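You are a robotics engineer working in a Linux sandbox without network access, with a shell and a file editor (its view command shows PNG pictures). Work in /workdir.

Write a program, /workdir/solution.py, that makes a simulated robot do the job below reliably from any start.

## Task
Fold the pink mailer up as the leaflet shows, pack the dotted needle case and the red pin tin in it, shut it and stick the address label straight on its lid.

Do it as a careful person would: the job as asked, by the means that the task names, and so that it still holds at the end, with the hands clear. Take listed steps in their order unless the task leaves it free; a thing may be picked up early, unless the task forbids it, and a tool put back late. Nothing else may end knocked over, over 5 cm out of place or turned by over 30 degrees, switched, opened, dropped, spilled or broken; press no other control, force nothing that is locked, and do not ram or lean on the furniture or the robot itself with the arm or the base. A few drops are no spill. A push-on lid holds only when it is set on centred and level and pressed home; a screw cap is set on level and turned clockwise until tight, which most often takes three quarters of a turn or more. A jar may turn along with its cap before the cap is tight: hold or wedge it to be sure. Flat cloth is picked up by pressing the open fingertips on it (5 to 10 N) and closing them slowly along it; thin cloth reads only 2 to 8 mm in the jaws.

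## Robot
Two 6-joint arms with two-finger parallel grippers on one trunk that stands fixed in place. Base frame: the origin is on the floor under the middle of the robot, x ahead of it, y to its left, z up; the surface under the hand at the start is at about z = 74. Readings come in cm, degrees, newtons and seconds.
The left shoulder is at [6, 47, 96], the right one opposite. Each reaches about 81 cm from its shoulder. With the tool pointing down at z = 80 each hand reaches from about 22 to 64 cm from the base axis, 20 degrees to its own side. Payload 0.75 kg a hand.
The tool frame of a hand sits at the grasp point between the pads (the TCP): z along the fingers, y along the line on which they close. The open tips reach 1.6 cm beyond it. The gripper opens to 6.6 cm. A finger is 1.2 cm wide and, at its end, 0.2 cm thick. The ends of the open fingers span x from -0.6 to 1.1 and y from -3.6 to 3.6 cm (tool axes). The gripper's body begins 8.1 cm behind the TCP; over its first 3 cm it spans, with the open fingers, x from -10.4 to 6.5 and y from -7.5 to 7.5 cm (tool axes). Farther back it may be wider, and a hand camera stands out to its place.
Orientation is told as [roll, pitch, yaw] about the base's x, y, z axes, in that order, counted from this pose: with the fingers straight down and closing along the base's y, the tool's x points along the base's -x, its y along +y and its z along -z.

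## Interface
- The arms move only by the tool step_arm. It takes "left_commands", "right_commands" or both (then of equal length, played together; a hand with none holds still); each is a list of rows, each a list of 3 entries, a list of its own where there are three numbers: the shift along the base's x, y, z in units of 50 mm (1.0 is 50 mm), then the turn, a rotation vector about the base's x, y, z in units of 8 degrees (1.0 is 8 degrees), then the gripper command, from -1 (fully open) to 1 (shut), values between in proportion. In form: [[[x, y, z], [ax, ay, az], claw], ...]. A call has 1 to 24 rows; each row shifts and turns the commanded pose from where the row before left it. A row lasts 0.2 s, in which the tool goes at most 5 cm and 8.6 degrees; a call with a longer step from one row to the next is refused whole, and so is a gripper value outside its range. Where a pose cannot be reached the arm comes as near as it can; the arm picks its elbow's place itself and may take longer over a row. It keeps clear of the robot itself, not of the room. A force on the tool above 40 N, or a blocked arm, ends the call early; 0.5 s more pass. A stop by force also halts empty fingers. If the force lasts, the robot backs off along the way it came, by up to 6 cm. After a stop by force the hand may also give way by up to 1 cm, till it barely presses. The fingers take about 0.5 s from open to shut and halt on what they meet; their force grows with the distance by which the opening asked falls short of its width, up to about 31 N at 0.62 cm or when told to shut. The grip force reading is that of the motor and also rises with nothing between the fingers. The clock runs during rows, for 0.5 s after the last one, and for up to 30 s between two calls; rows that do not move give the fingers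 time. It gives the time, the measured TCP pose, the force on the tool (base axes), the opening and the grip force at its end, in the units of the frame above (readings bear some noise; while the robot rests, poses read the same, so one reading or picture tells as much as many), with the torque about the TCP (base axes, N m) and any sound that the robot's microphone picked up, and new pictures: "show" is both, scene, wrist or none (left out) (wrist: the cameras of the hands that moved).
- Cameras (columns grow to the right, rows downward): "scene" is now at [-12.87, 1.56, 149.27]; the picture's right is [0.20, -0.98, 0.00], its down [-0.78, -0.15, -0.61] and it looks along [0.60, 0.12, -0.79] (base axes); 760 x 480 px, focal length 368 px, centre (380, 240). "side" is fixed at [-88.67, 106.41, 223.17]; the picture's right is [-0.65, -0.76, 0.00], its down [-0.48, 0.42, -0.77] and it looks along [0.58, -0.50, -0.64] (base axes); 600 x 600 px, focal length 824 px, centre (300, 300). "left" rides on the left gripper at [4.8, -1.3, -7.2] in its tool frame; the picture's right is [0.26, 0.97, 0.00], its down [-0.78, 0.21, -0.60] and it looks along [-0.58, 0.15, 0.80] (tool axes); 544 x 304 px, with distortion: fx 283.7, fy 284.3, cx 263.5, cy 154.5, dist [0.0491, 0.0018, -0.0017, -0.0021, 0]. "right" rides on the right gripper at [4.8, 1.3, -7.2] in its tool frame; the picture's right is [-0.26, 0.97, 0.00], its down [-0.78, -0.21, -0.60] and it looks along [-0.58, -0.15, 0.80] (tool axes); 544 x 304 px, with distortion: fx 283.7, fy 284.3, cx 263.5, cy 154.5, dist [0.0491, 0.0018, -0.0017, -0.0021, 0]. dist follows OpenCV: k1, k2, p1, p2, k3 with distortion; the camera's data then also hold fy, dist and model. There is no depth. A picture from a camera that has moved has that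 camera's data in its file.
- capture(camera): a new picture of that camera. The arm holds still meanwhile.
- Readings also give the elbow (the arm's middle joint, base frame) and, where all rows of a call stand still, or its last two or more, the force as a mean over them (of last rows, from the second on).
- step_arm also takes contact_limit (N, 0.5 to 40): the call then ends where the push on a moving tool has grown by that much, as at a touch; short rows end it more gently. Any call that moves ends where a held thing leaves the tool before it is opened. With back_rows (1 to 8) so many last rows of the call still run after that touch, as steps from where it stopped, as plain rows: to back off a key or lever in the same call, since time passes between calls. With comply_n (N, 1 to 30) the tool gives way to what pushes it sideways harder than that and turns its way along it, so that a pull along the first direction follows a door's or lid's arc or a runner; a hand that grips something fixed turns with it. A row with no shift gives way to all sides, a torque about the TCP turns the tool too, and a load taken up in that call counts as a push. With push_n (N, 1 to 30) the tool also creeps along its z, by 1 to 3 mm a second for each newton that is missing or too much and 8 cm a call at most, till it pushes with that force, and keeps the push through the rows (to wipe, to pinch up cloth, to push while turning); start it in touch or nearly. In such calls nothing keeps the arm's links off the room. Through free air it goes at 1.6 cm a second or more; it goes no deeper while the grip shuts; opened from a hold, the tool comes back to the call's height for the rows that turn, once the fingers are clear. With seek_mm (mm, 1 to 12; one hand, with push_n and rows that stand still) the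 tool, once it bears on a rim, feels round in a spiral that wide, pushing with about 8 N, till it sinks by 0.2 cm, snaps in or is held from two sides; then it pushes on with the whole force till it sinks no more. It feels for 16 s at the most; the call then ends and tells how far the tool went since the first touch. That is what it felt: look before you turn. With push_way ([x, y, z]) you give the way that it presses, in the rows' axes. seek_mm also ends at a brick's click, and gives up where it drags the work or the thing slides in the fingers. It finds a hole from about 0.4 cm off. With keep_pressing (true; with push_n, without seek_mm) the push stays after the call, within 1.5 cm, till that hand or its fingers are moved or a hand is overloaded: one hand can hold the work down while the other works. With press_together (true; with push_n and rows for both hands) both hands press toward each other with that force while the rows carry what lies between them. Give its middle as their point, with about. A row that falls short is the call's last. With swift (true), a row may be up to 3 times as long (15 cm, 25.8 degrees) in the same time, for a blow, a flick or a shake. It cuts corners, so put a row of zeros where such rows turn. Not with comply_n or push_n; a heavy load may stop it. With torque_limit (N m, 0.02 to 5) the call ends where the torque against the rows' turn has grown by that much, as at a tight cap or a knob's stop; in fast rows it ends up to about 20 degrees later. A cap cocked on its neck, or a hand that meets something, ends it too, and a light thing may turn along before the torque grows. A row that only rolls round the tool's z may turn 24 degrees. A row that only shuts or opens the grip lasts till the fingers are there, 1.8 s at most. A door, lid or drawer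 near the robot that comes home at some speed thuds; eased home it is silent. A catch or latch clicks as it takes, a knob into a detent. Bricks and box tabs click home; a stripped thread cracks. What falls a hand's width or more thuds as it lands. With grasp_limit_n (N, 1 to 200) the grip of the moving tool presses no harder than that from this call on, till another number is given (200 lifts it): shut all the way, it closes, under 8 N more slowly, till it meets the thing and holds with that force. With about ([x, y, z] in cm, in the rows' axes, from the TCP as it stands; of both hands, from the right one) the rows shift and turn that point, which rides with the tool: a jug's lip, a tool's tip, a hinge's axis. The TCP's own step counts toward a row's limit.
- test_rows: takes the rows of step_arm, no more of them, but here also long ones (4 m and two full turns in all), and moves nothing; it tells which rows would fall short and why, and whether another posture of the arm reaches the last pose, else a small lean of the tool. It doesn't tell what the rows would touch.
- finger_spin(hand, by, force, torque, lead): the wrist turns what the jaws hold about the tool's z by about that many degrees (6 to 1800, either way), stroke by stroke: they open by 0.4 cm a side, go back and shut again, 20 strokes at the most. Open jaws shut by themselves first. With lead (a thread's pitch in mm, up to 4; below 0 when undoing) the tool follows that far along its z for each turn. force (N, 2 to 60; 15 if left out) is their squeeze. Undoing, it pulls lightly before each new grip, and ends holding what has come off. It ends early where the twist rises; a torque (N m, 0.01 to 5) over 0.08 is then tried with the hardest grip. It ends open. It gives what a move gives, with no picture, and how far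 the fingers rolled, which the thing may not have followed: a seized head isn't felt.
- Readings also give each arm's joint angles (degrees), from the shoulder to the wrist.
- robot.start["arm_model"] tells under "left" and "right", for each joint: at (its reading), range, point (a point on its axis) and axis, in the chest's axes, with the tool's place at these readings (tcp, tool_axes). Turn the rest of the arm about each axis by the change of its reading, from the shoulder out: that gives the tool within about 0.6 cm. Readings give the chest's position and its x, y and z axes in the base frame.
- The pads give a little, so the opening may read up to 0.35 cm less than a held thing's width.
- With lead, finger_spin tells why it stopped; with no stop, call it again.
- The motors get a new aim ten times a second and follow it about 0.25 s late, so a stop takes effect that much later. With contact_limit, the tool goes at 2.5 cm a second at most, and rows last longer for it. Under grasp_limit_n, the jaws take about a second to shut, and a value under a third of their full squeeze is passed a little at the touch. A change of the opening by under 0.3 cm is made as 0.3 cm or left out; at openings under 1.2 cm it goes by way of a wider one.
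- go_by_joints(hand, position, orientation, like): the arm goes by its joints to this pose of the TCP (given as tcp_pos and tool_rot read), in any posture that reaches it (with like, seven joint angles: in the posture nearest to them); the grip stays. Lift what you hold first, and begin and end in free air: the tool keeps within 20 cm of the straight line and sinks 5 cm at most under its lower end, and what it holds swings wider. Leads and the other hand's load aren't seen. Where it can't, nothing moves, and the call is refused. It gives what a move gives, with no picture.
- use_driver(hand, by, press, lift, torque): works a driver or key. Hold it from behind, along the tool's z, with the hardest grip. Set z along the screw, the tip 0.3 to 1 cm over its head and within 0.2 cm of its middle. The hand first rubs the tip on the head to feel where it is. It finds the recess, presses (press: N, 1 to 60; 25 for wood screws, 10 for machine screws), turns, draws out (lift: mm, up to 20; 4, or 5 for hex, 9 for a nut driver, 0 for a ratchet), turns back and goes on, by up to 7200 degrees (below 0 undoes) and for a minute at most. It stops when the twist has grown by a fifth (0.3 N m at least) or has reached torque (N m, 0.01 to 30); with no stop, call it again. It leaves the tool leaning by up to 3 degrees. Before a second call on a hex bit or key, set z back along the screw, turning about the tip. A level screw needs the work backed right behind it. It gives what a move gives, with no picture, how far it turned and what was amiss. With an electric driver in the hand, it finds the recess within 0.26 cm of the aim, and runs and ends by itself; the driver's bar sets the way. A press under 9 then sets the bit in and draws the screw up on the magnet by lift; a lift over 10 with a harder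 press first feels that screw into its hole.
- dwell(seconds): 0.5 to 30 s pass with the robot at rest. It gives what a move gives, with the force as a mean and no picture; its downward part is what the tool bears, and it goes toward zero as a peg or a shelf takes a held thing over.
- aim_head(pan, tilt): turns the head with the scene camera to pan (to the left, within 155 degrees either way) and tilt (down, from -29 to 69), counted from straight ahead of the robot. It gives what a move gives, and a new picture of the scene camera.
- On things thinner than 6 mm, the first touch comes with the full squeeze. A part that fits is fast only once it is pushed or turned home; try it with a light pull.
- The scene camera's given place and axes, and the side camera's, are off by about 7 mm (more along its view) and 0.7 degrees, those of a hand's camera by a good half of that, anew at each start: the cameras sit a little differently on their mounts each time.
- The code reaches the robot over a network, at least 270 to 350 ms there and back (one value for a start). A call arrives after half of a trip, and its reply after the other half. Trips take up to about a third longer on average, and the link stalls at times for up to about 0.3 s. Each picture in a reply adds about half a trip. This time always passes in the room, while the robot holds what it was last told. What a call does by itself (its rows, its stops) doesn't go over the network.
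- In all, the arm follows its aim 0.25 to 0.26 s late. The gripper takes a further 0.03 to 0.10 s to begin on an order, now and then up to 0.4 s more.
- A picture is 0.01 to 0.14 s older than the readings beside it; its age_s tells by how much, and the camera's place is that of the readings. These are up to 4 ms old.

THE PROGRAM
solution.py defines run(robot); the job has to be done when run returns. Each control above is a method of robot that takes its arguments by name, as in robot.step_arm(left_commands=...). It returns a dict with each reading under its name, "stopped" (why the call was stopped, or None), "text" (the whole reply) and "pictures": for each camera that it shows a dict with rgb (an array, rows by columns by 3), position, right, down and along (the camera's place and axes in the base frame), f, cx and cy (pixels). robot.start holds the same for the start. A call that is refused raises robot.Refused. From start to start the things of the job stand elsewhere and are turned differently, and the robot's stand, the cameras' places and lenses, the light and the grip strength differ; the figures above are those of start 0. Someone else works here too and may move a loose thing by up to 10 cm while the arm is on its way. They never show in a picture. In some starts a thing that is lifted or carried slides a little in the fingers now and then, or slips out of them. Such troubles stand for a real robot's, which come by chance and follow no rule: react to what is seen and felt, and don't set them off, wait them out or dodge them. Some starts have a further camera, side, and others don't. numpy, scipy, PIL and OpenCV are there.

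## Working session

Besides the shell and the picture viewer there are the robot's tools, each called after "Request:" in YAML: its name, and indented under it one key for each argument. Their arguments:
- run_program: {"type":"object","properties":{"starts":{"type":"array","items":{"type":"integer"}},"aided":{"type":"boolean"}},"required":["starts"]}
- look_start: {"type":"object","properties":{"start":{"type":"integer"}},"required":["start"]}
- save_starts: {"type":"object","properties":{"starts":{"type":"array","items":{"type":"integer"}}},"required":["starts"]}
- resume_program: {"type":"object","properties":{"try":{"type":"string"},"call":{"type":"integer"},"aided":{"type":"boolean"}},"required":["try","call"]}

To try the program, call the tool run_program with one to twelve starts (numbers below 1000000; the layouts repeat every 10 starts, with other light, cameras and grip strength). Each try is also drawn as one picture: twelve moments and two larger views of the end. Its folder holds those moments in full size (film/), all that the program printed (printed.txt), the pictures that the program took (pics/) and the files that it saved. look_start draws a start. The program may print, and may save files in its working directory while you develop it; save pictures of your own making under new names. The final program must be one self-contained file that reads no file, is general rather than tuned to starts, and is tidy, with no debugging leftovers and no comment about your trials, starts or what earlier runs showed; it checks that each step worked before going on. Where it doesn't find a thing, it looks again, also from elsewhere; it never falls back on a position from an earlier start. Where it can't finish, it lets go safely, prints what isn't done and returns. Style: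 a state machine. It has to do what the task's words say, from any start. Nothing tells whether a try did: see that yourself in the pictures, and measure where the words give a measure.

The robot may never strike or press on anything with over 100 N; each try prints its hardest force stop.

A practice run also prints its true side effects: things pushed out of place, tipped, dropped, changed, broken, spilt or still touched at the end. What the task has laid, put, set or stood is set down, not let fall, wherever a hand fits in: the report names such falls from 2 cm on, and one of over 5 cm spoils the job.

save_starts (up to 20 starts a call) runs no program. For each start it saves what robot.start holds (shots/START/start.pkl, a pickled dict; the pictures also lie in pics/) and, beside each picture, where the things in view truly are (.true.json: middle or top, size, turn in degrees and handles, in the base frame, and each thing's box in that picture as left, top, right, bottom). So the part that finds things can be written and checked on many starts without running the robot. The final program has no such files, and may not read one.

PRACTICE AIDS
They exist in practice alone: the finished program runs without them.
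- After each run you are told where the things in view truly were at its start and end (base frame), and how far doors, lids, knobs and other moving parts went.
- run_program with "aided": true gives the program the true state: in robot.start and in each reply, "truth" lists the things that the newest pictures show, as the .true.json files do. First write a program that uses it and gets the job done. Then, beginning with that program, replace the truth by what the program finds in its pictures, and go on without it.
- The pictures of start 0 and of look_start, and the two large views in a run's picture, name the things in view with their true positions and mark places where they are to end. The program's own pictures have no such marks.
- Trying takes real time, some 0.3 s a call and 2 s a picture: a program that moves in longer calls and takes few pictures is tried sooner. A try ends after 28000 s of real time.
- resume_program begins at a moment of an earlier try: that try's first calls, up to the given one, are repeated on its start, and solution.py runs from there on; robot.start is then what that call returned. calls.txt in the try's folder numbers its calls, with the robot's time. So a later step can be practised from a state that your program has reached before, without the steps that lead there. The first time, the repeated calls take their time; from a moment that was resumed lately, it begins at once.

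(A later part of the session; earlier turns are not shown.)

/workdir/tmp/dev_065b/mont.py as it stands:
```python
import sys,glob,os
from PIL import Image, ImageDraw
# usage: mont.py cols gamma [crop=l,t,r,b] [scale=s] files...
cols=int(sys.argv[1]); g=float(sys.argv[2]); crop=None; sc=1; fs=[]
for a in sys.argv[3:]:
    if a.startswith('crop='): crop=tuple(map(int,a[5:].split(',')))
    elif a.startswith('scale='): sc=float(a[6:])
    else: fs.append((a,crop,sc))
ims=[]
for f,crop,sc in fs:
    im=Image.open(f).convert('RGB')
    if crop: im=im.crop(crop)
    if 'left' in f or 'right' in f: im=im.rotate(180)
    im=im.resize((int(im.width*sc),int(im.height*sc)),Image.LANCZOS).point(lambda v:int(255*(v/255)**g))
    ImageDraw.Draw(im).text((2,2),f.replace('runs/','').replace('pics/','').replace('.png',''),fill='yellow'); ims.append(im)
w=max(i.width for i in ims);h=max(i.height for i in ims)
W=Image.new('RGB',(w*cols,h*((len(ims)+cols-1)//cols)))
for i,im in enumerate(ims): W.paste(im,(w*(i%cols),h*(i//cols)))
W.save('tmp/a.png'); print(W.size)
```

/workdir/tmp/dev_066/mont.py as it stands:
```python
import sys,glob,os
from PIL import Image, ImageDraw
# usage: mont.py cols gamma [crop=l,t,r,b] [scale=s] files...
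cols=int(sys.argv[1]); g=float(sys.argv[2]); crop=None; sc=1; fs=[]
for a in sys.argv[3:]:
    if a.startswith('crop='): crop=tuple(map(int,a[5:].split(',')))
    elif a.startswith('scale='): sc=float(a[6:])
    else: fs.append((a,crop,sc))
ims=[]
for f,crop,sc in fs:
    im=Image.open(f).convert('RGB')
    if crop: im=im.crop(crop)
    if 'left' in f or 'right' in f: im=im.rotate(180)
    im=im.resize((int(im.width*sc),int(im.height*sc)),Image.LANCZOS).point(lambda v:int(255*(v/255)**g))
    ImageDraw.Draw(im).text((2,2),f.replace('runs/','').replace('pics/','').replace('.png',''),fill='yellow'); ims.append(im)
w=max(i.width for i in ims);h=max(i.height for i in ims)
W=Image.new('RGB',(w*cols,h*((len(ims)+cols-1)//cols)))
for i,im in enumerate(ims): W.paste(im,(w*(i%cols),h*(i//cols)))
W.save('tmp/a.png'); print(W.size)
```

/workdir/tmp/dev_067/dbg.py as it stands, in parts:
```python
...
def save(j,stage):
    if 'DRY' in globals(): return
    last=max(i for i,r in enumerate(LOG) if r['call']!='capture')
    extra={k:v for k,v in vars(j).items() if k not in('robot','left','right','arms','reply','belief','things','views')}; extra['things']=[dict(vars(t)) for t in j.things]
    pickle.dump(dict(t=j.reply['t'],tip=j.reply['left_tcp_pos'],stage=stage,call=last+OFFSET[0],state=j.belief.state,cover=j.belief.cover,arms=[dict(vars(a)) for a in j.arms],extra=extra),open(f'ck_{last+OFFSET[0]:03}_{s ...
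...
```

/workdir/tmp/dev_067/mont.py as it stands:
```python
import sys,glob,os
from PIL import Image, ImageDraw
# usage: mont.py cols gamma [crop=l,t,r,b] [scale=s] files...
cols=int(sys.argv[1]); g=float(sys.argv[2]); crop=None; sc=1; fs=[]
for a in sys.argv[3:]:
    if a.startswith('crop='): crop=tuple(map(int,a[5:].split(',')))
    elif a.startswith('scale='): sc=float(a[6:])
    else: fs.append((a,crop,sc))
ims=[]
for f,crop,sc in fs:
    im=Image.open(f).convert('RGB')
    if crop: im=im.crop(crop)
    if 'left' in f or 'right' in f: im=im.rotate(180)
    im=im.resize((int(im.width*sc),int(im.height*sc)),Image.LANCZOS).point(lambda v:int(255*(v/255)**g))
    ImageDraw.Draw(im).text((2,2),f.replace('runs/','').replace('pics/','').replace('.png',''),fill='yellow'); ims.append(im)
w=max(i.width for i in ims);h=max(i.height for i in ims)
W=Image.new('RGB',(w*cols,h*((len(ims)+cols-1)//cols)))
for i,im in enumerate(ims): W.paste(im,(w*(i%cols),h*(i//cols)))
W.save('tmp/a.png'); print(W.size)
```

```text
truly, parts that move: pink mailer left wall top turns from 90 (shut) to 0 (open) degrees: -0 at the start, -0 to 94 on the way, 90.4 at the end; pink mailer left inner wall turns from 90 (shut) to 0 (open) degrees: -0 at the start, -0 to 109.5 on the way, 88.8 at the end; pink mailer left outer wall turns from 90 (shut) to 0 (open) degrees: 0 at the start, -0.3 to 91.8 on the way, 89.5 at the end; pink mailer right front ear turns from 90 (shut) to 0 (open) degrees: -0 at the start, -28 to 145.8 on the way, 89.4 at the end; pink mailer left front ear turns from 90 (shut) to 0 (open) degrees: -0 at the start, -28 to 144.3 on the way, 89.4 at the end; pink mailer front wall turns from 90 (shut) to 0 (open) degrees: 0 at the start, 0 to 147.1 on the way, 89.1 at the end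; pink mailer right outer wall turns from 90 (shut) to 0 (open) degrees: 0 at the start, -0.3 to 90.6 on the way, 89.5 at the end; pink mailer right wall top turns from 90 (shut) to 0 (open) degrees: -0 at the start, -0 to 94.2 on the way, 90.8 at the end
Once more: place the mailer.
Once more: lift the flaps.
Once more: place the mailer.
Once more: lift the flaps.
Once more: place the mailer.
Once more: lift the flaps.
The mailer is folded, packed, shut and labelled.

start 103: the program ran to its end; ended at 1155 s after 374 calls; force stops 0; side effects: none; picture: runs/068_start103/film.png
truly, at the start (base frame, cm): pink mailer middle [31.0, 3.3, 75.0], turned -63.0 degrees; dotted needle case middle [49.7, 36.8, 75.7], turned 57.0 degrees; pink mailer inside top [31.4, 3.4, 75.2], turned -63.0 degrees; red pin tin middle [36.6, 40.0, 75.3], turned -25.0 degrees; address label middle [36.9, -27.0, 82.4], turned -90.0 degrees; pink mailer right outer wall middle [36.0, -6.7, 75.0], turned to 0.0 degrees (shut 90.0, open 0.0); pink mailer right wall top middle [37.4, -9.4, 75.0], turned to -0.0 degrees (shut 90.0, open 0.0); pink mailer right back ear middle [42.5, -2.4, 75.0], turned to 0.0 degrees (shut 90.0, open 0.0); pink mailer right front ear middle [28.7, -9.4, 75.0], turned to -0.0 degrees (shut 90.0, open 0.0); black project board middle [36.1, 2.0, 74.4], turned -90.0 degrees; pink mailer right inner wall middle [38.7, -12.1, 75.0], turned to -0.0 degrees (shut 90.0, open 0.0); pink mailer back wall middle [38.1, 6.8, 75.0], turned to -0.0 degrees (shut 90.0, open 0.0); pink mailer front wall middle [24.0, -0.3, 75.0], turned to 0.0 degrees (shut 90.0, open 0.0); pink mailer right lid wing middle [49.2, 2.1, 75.0], turned to 0.0 degrees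 (shut 90.0, open 0.0); pink mailer lid middle [45.0, 10.3, 75.0], turned to -0.0 degrees (shut 90.0, open 0.0); pink mailer left outer wall middle [26.0, 13.2, 75.0], turned to -0.0 degrees (shut 90.0, open 0.0)
truly, at the end (base frame, cm): pink mailer middle [36.0, -2.0, 75.0], turned -93.0 degrees; dotted needle case middle [37.0, 1.6, 76.0], turned -4.0 degrees; pink mailer inside top [36.4, -2.0, 75.2], turned -93.0 degrees; red pin tin middle [36.5, -5.1, 76.0], turned -63.0 degrees; address label middle [36.2, -4.5, 80.5], turned -93.0 degrees; label feeder middle [41.5, -27.0, 78.6], turned -90.0 degrees; pink mailer right wall top middle [35.5, -10.0, 80.5], turned to 90.6 degrees (shut 90.0, open 0.0); pink mailer right front ear middle [32.6, -9.8, 77.7], turned to 89.4 degrees (shut 90.0, open 0.0); pink mailer right outer wall middle [35.5, -10.4, 77.8], turned to 89.5 degrees (shut 90.0, open 0.0); pink mailer right inner wall middle [35.5, -9.6, 77.9], turned to 88.7 degrees (shut 90.0, open 0.0); pink mailer right lid wing middle [35.6, -9.1, 78.3], turned to 93.2 degrees (shut 90.0, open 0.0); pink mailer right back ear middle [38.4, -10.2, 77.6], turned to 89.4 degrees (shut 90.0, open 0.0); pink mailer left wall top middle [36.5, 6.0, 80.5], turned to 91.2 degrees (shut 90.0, open 0.0); pink mailer left front ear middle [33.5, 6.2, 77.7], turned to 89.4 degrees (shut 90.0, open 0.0); pink mailer left outer wall middle [36.5, 6.3, 77.8], turned to 89.5 degrees (shut 90.0, open 0.0); pink mailer left inner wall middle [36.4, 5.6, 77.9], turned to 88.1 degrees (shut 90.0, open 0.0)
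truly, parts that move: pink mailer right outer wall turns from 90 (shut) to 0 (open) degrees: 0 at the start, -0.4 to 90.5 on the way, 89.5 at the end; pink mailer right wall top turns from 90 (shut) to 0 (open) degrees: -0 at the start, -0.4 to 94 on the way, 90.6 at the end; pink mailer right back ear turns from 90 (shut) to 0 (open) degrees: 0 at the start, -19.5 to 147.4 on the way, 89.4 at the end; pink mailer right front ear turns from 90 (shut) to 0 (open) degrees: -0 at the start, -40.6 to 140.6 on the way, 89.4 at the end; pink mailer right inner wall turns from 90 (shut) to 0 (open) degrees: -0 at the start, -0 to 108.4 on the way, 88.7 at the end; pink mailer back wall turns from 90 (shut) to 0 (open) degrees: -0 at the start, -0.1 to 144.9 on the way, 91.4 at the end; pink mailer front wall turns from 90 (shut) to 0 (open) degrees: 0 at the start, 0 to 150.2 on the way, 89.1 at the end; pink mailer right lid wing turns from 90 (shut) to 0 (open) degrees: 0 at the start, -1.6 to 162.2 on the way, 93.2 at the end
Once more: place the mailer.
Once more: lift the flaps.
The mailer is folded, packed, shut and labelled.
```

```bash
cd /workdir && cat > tmp/m.py <<'E'
import glob
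from PIL import Image, ImageDraw
W=Image.new('RGB',(4*400,6*224))
for i,s in enumerate(range(92,104)):
    fs=sorted(glob.glob(f'runs/068_start{s}/pics/*_left.png'))
    for j,k in enumerate((-9,-2)):
        im=Image.open(fs[k]).convert('RGB').rotate(180).resize((400,224),Image.LANCZOS).point(lambda v:int(255*(v/255)**.8))
        ImageDraw.Draw(im).text((3,3),f'{s} {fs[k][-12:-4]}',fill='yellow'); W.paste(im,(400*(2*(i%2)+j),224*(i//2)))
W.save('tmp/b.png')
E
python3 tmp/m.py; ls runs/068_start94/pics | grep png | tr '\n' ' ' | tail -c 620; echo; ls runs/068_start99/pics | grep png | tr '\n' ' '| tail -c 520
```

```text
 267_right.png 279_left.png 279_right.png 286_left.png 286_right.png 288_scene.png 289_left.png 290_left.png 294_scene.png 295_left.png 296_left.png 300_left.png 300_right.png 301_left.png 304_left.png 306_left.png 306_right.png 309_scene.png 310_left.png 311_left.png 315_left.png 315_right.png 316_left.png 319_left.png 321_left.png 321_right.png 335_left.png 335_right.png 349_left.png 349_right.png 362_left.png 362_right.png 377_left.png 377_right.png 391_left.png 391_right.png 410_left.png 410_right.png 412_scene.png 413_right.png 419_left.png 419_right.png 435_left.png 435_right.png 437_left.png 437_right.png 
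scene.png 293_left.png 294_left.png 298_left.png 298_right.png 299_left.png 302_left.png 304_left.png 304_right.png 307_scene.png 308_left.png 309_left.png 313_left.png 313_right.png 314_left.png 317_left.png 318_left.png 320_left.png 320_right.png 334_left.png 334_right.png 348_left.png 348_right.png 361_left.png 361_right.png 376_left.png 376_right.png 390_left.png 390_right.png 410_left.png 410_right.png 412_scene.png 413_right.png 419_left.png 419_right.png 435_left.png 435_right.png 437_left.png 437_right.png 
```

View /workdir/tmp/b.png

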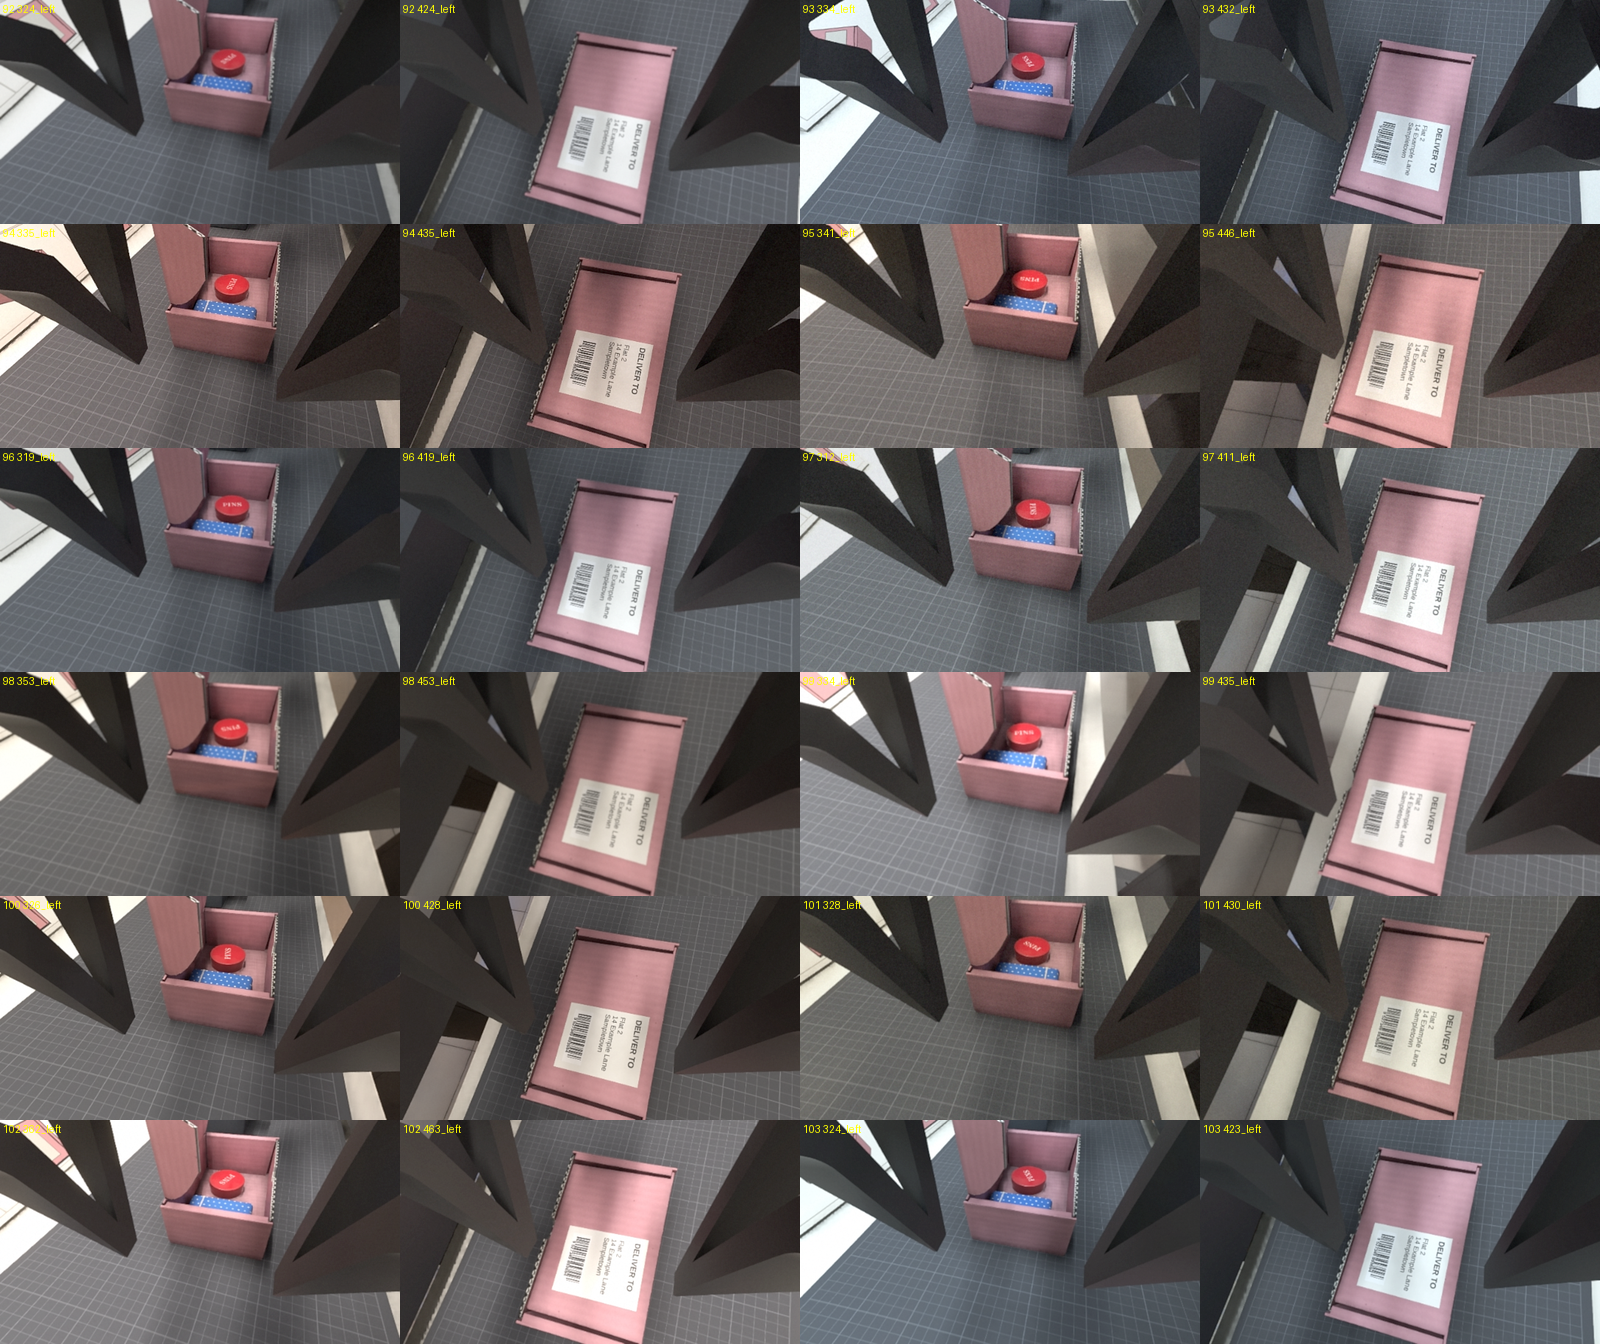

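```bash
cd /workdir && P=runs/068_start94/pics && python3 dev/mont.py 3 0.8 scale=0.8 $P/289_left.png $P/290_left.png crop=200,130,540,320 scale=1.28 $P/288_scene.png $P/294_scene.png crop=0,0,544,304 scale=0.8 $P/295_left.png $P/296_left.png; sed -n 47,131p dev/pack.py
```

```text
(1305, 486)
    def grasp_stance(self, arm, thing):
        """The best tool axes for taking a thing across its width."""
        ways = [thing.along, -thing.along] if thing.name == "needle case" else [vec(*way, 0) for way in COMPASS[::3]]
        out, card = unit((thing.place - arm.points[0]) * (1, 1, 0)), self.box.edges()[0]
        roll, options = arm.posture(self.box.place, self.packing_stance())[0][5], []
        for way in ways:
            for lean in (0, 0.1, 0.2):
                R = leaning(Z - 0.2 * way - lean * (out - way * (out @ way)), way)
                body = np.vstack([hull(thing.place, R), hull(gaze(arm, thing.place + Z, R, 9), R)])
                free = min(ease(arm, thing.place + 9 * Z, R), ease(arm, thing.place, R),
                           5 * gap(body, card), 5 * clearance(body, self.blocks), 12)
                options.append((free - 40 * lean - 0.02 * abs(arm.posture(thing.place, R)[0][5] - roll), R))
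                if free == 12:
                    break
        return max(options, key=lambda option: option[0])[1]

    def pick(self, arm, thing):
        """Takes a thing from the board; True if it is in the jaws."""
        R = self.grasp_stance(arm, thing)
        for close in (False, True):
            if close:
                self.go(arm, Way(thing.place + 4 * Z, R), Way(thing.place + 2.8 * Z, rows=3), Way(), show="wrist")
                seen = spot(thing.name, self.view(arm.name), thing.place[2], 0.3, thing.place, 2.5)
                self.report("  near", tell(seen))
            else:
                seen = self.inspect(arm, thing, R)
            if seen is None:
                return False
            thing = seen
            if thing.name == "needle case":
                twist = (thing.yaw - np.degrees(np.arctan2(R[1, 0], R[0, 0])) + 90) % 180 - 90
                if abs(twist) > 25:
                    return False
                R = turn(Z * twist) @ R
        tip = vec(*thing.place[:2], self.level + 0.3 if thing.place[2] > self.level - 0.6 else self.level - 0.3)
        self.go(arm, Way(tip + 2 * Z, R, rows=2), Way(tip + 0.6 * Z, rows=3), Way(tip, rows=3), Way())
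        self.grip(arm, SHUT, 25)
        self.report("  picked", arm.width, arm.tip - tip, arm.force)
        return abs(arm.width - THINGS[thing.name][2]) < 0.5

    def stow(self, arm, name):
        """Carries the thing in the jaws low to the box and sets it down inside, tilted clear of the side wall."""
        watcher, (start, _) = self.other(arm), arm.pose()
        above, side = max(start[2] - self.level, 0.2), np.sign(BERTHS[name][0])
        self.go(arm, Way(start + 2.7 * Z, rows=4), holding=True)
        self.move({arm: arm.swing_to(vec(*self.box.at(-25, -1)[:2], start[2] + 2.7), self.packing_stance()),
                   watcher: watcher.swing_to(*self.look_pose(1))}, step=2.5, holding=True, show="wrist")
        self.glance(watcher)
        box, R = self.box, turn(-12 * side * self.box.v) @ self.packing_stance()
        berth = box.at(*BERTHS[name], SKIN + above + 0.5)
        hover = berth - 6.7 * (R[:, 2] - box.v * (R[:, 2] @ box.v))
        self.go(arm, Way(box.at(-15, 0, 7.3 + above)), Way(hover + 0.2 * Z), Way(hover, R, rows=2), Way(),
                step=2, holding=True, show="wrist")
        tip, axes = arm.pose()
        axes = axes @ turn(-11.3 * Y) @ np.diag([1.0, -1, -1])
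        seen = spot(name, self.view(arm.name).within(tip, axes), -above, 0.3, -above * Z, 4)
        self.report("  held", arm.width, tell(seen))
        shift = box.v * (0 if seen is None else np.clip(-seen.place[0], -1.0, 1.0))
        self.go(arm, Way(0.8 * hover + 0.2 * berth + shift, rows=2), Way(0.15 * hover + 0.85 * berth + shift, rows=5),
                Way(berth + shift - 0.1 * Z, rows=4), Way(), free=False, holding=True)
        self.report("  down", box.local(arm.tip), arm.force, arm.width)
        self.insist(arm, Way(), Way(berth + shift, grip=jaws(arm.width + 0.7), rows=3), Way(rows=2),
                    Way(berth + shift - 2.5 * R[:, 2], rows=3), Way(berth + shift - 7 * R[:, 2]))
        self.report("  released")

    def set_aside(self, arm):
        """Sets the thing in the jaws down on the board beside the box."""
        tip, R, free = arm.tip, self.packing_stance(), self.box.at(-24, -1)
        high = tip[2] if self.box.local(tip)[0] < -20 else self.level + 8
        self.go(arm, Way(vec(*tip[:2], high), rows=3))
        self.go(arm, *arm.swing_to(vec(*free[:2], high), R), Way(free + 2 * Z), Way(free + 0.3 * Z, rows=4),
                Way(grip=OPEN, rows=4), step=2)

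    def lies_inside(self, arm, name):
        """Whether a thing shows on the floor of the box from one of two places above it."""
        box = self.box
        for u, lean in ((0.6 * BERTHS[name][0], 0), (-3, 22)):
            R = turn(-lean * box.v) @ self.packing_stance()
            self.travel({arm: (box.at(u, -1, 8), R)}, OPEN, show="wrist", grasp_limit_n=200)
            seen = spot(name, self.view(arm.name), box.place[2] + SKIN, 0.3, box.place, 6.5)
            self.report("  lies", tell(seen), seen and box.local(seen.place))
            if seen:
                break
        self.go(arm, Way(box.at(-19, -1.5, 11)))
        return seen is not None
```

View /workdir/tmp/a.png

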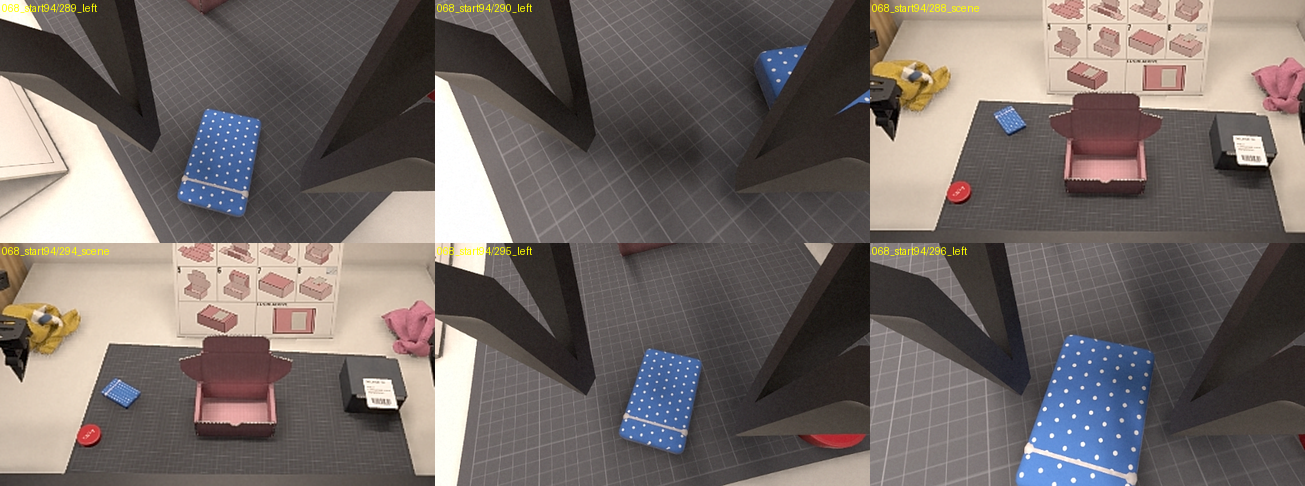

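View /workdir/runs/068_start99/film.png

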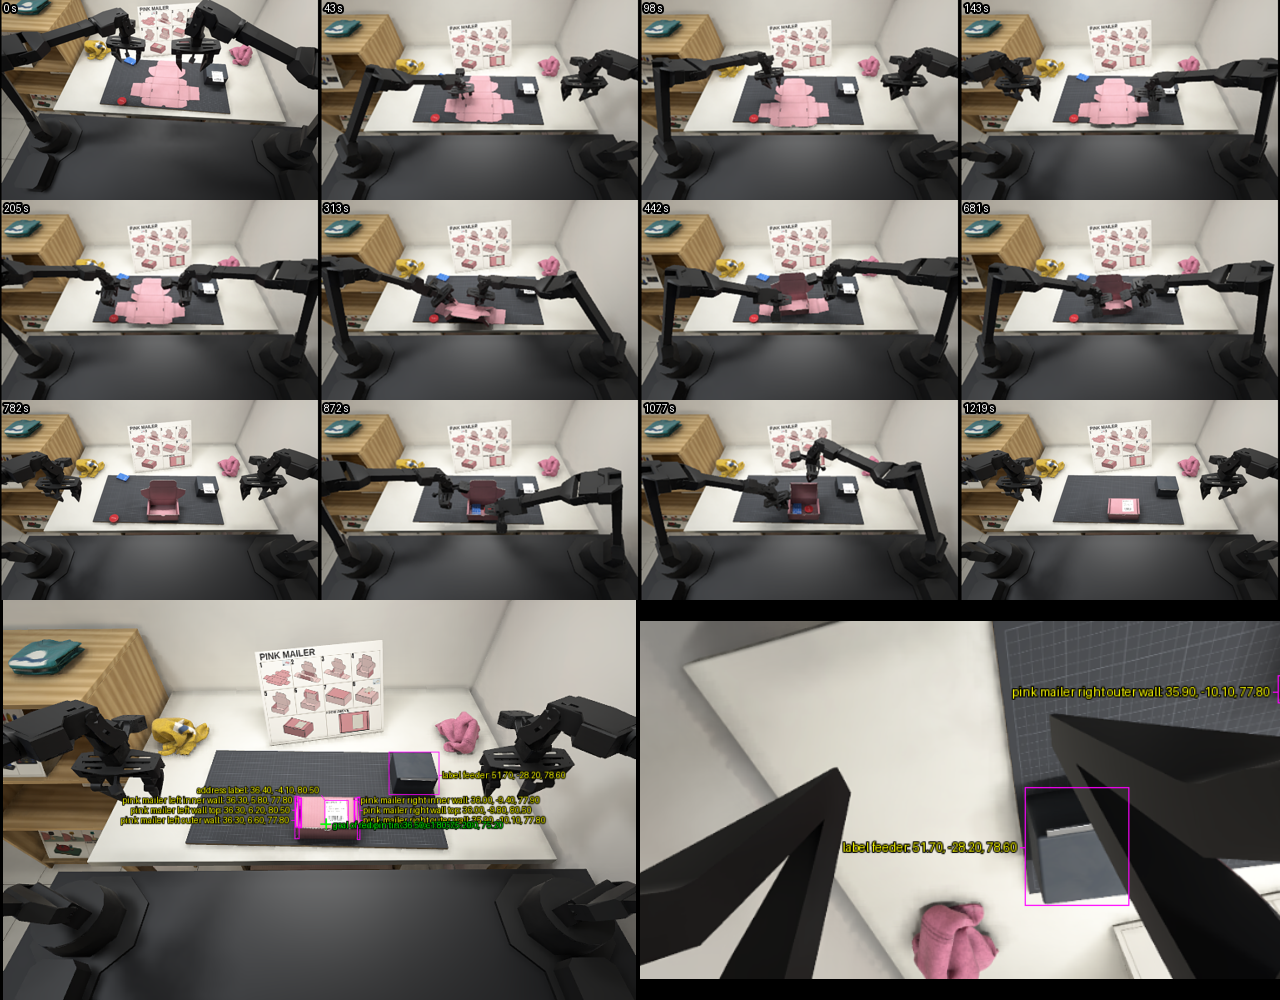

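```bash
cd /workdir && md5sum solution.py runs/068_start99/solution.py; grep -n -i -E "open\(|pickle|truth|report|debug|trial [0-9]|start [0-9]" solution.py | head; for s in $(seq 92 103); do echo -n "$s: "; grep -c "lift the flaps" runs/068_start$s/printed.txt; done | tr '\n' ' '
```

```text
5e1f69f2d2fc688e4ac36d779b50e26c  solution.py
5e1f69f2d2fc688e4ac36d779b50e26c  runs/068_start99/solution.py
92: 1 93: 2 94: 0 95: 1 96: 0 97: 0 98: 1 99: 2 100: 1 101: 1 102: 3 103: 1 
```

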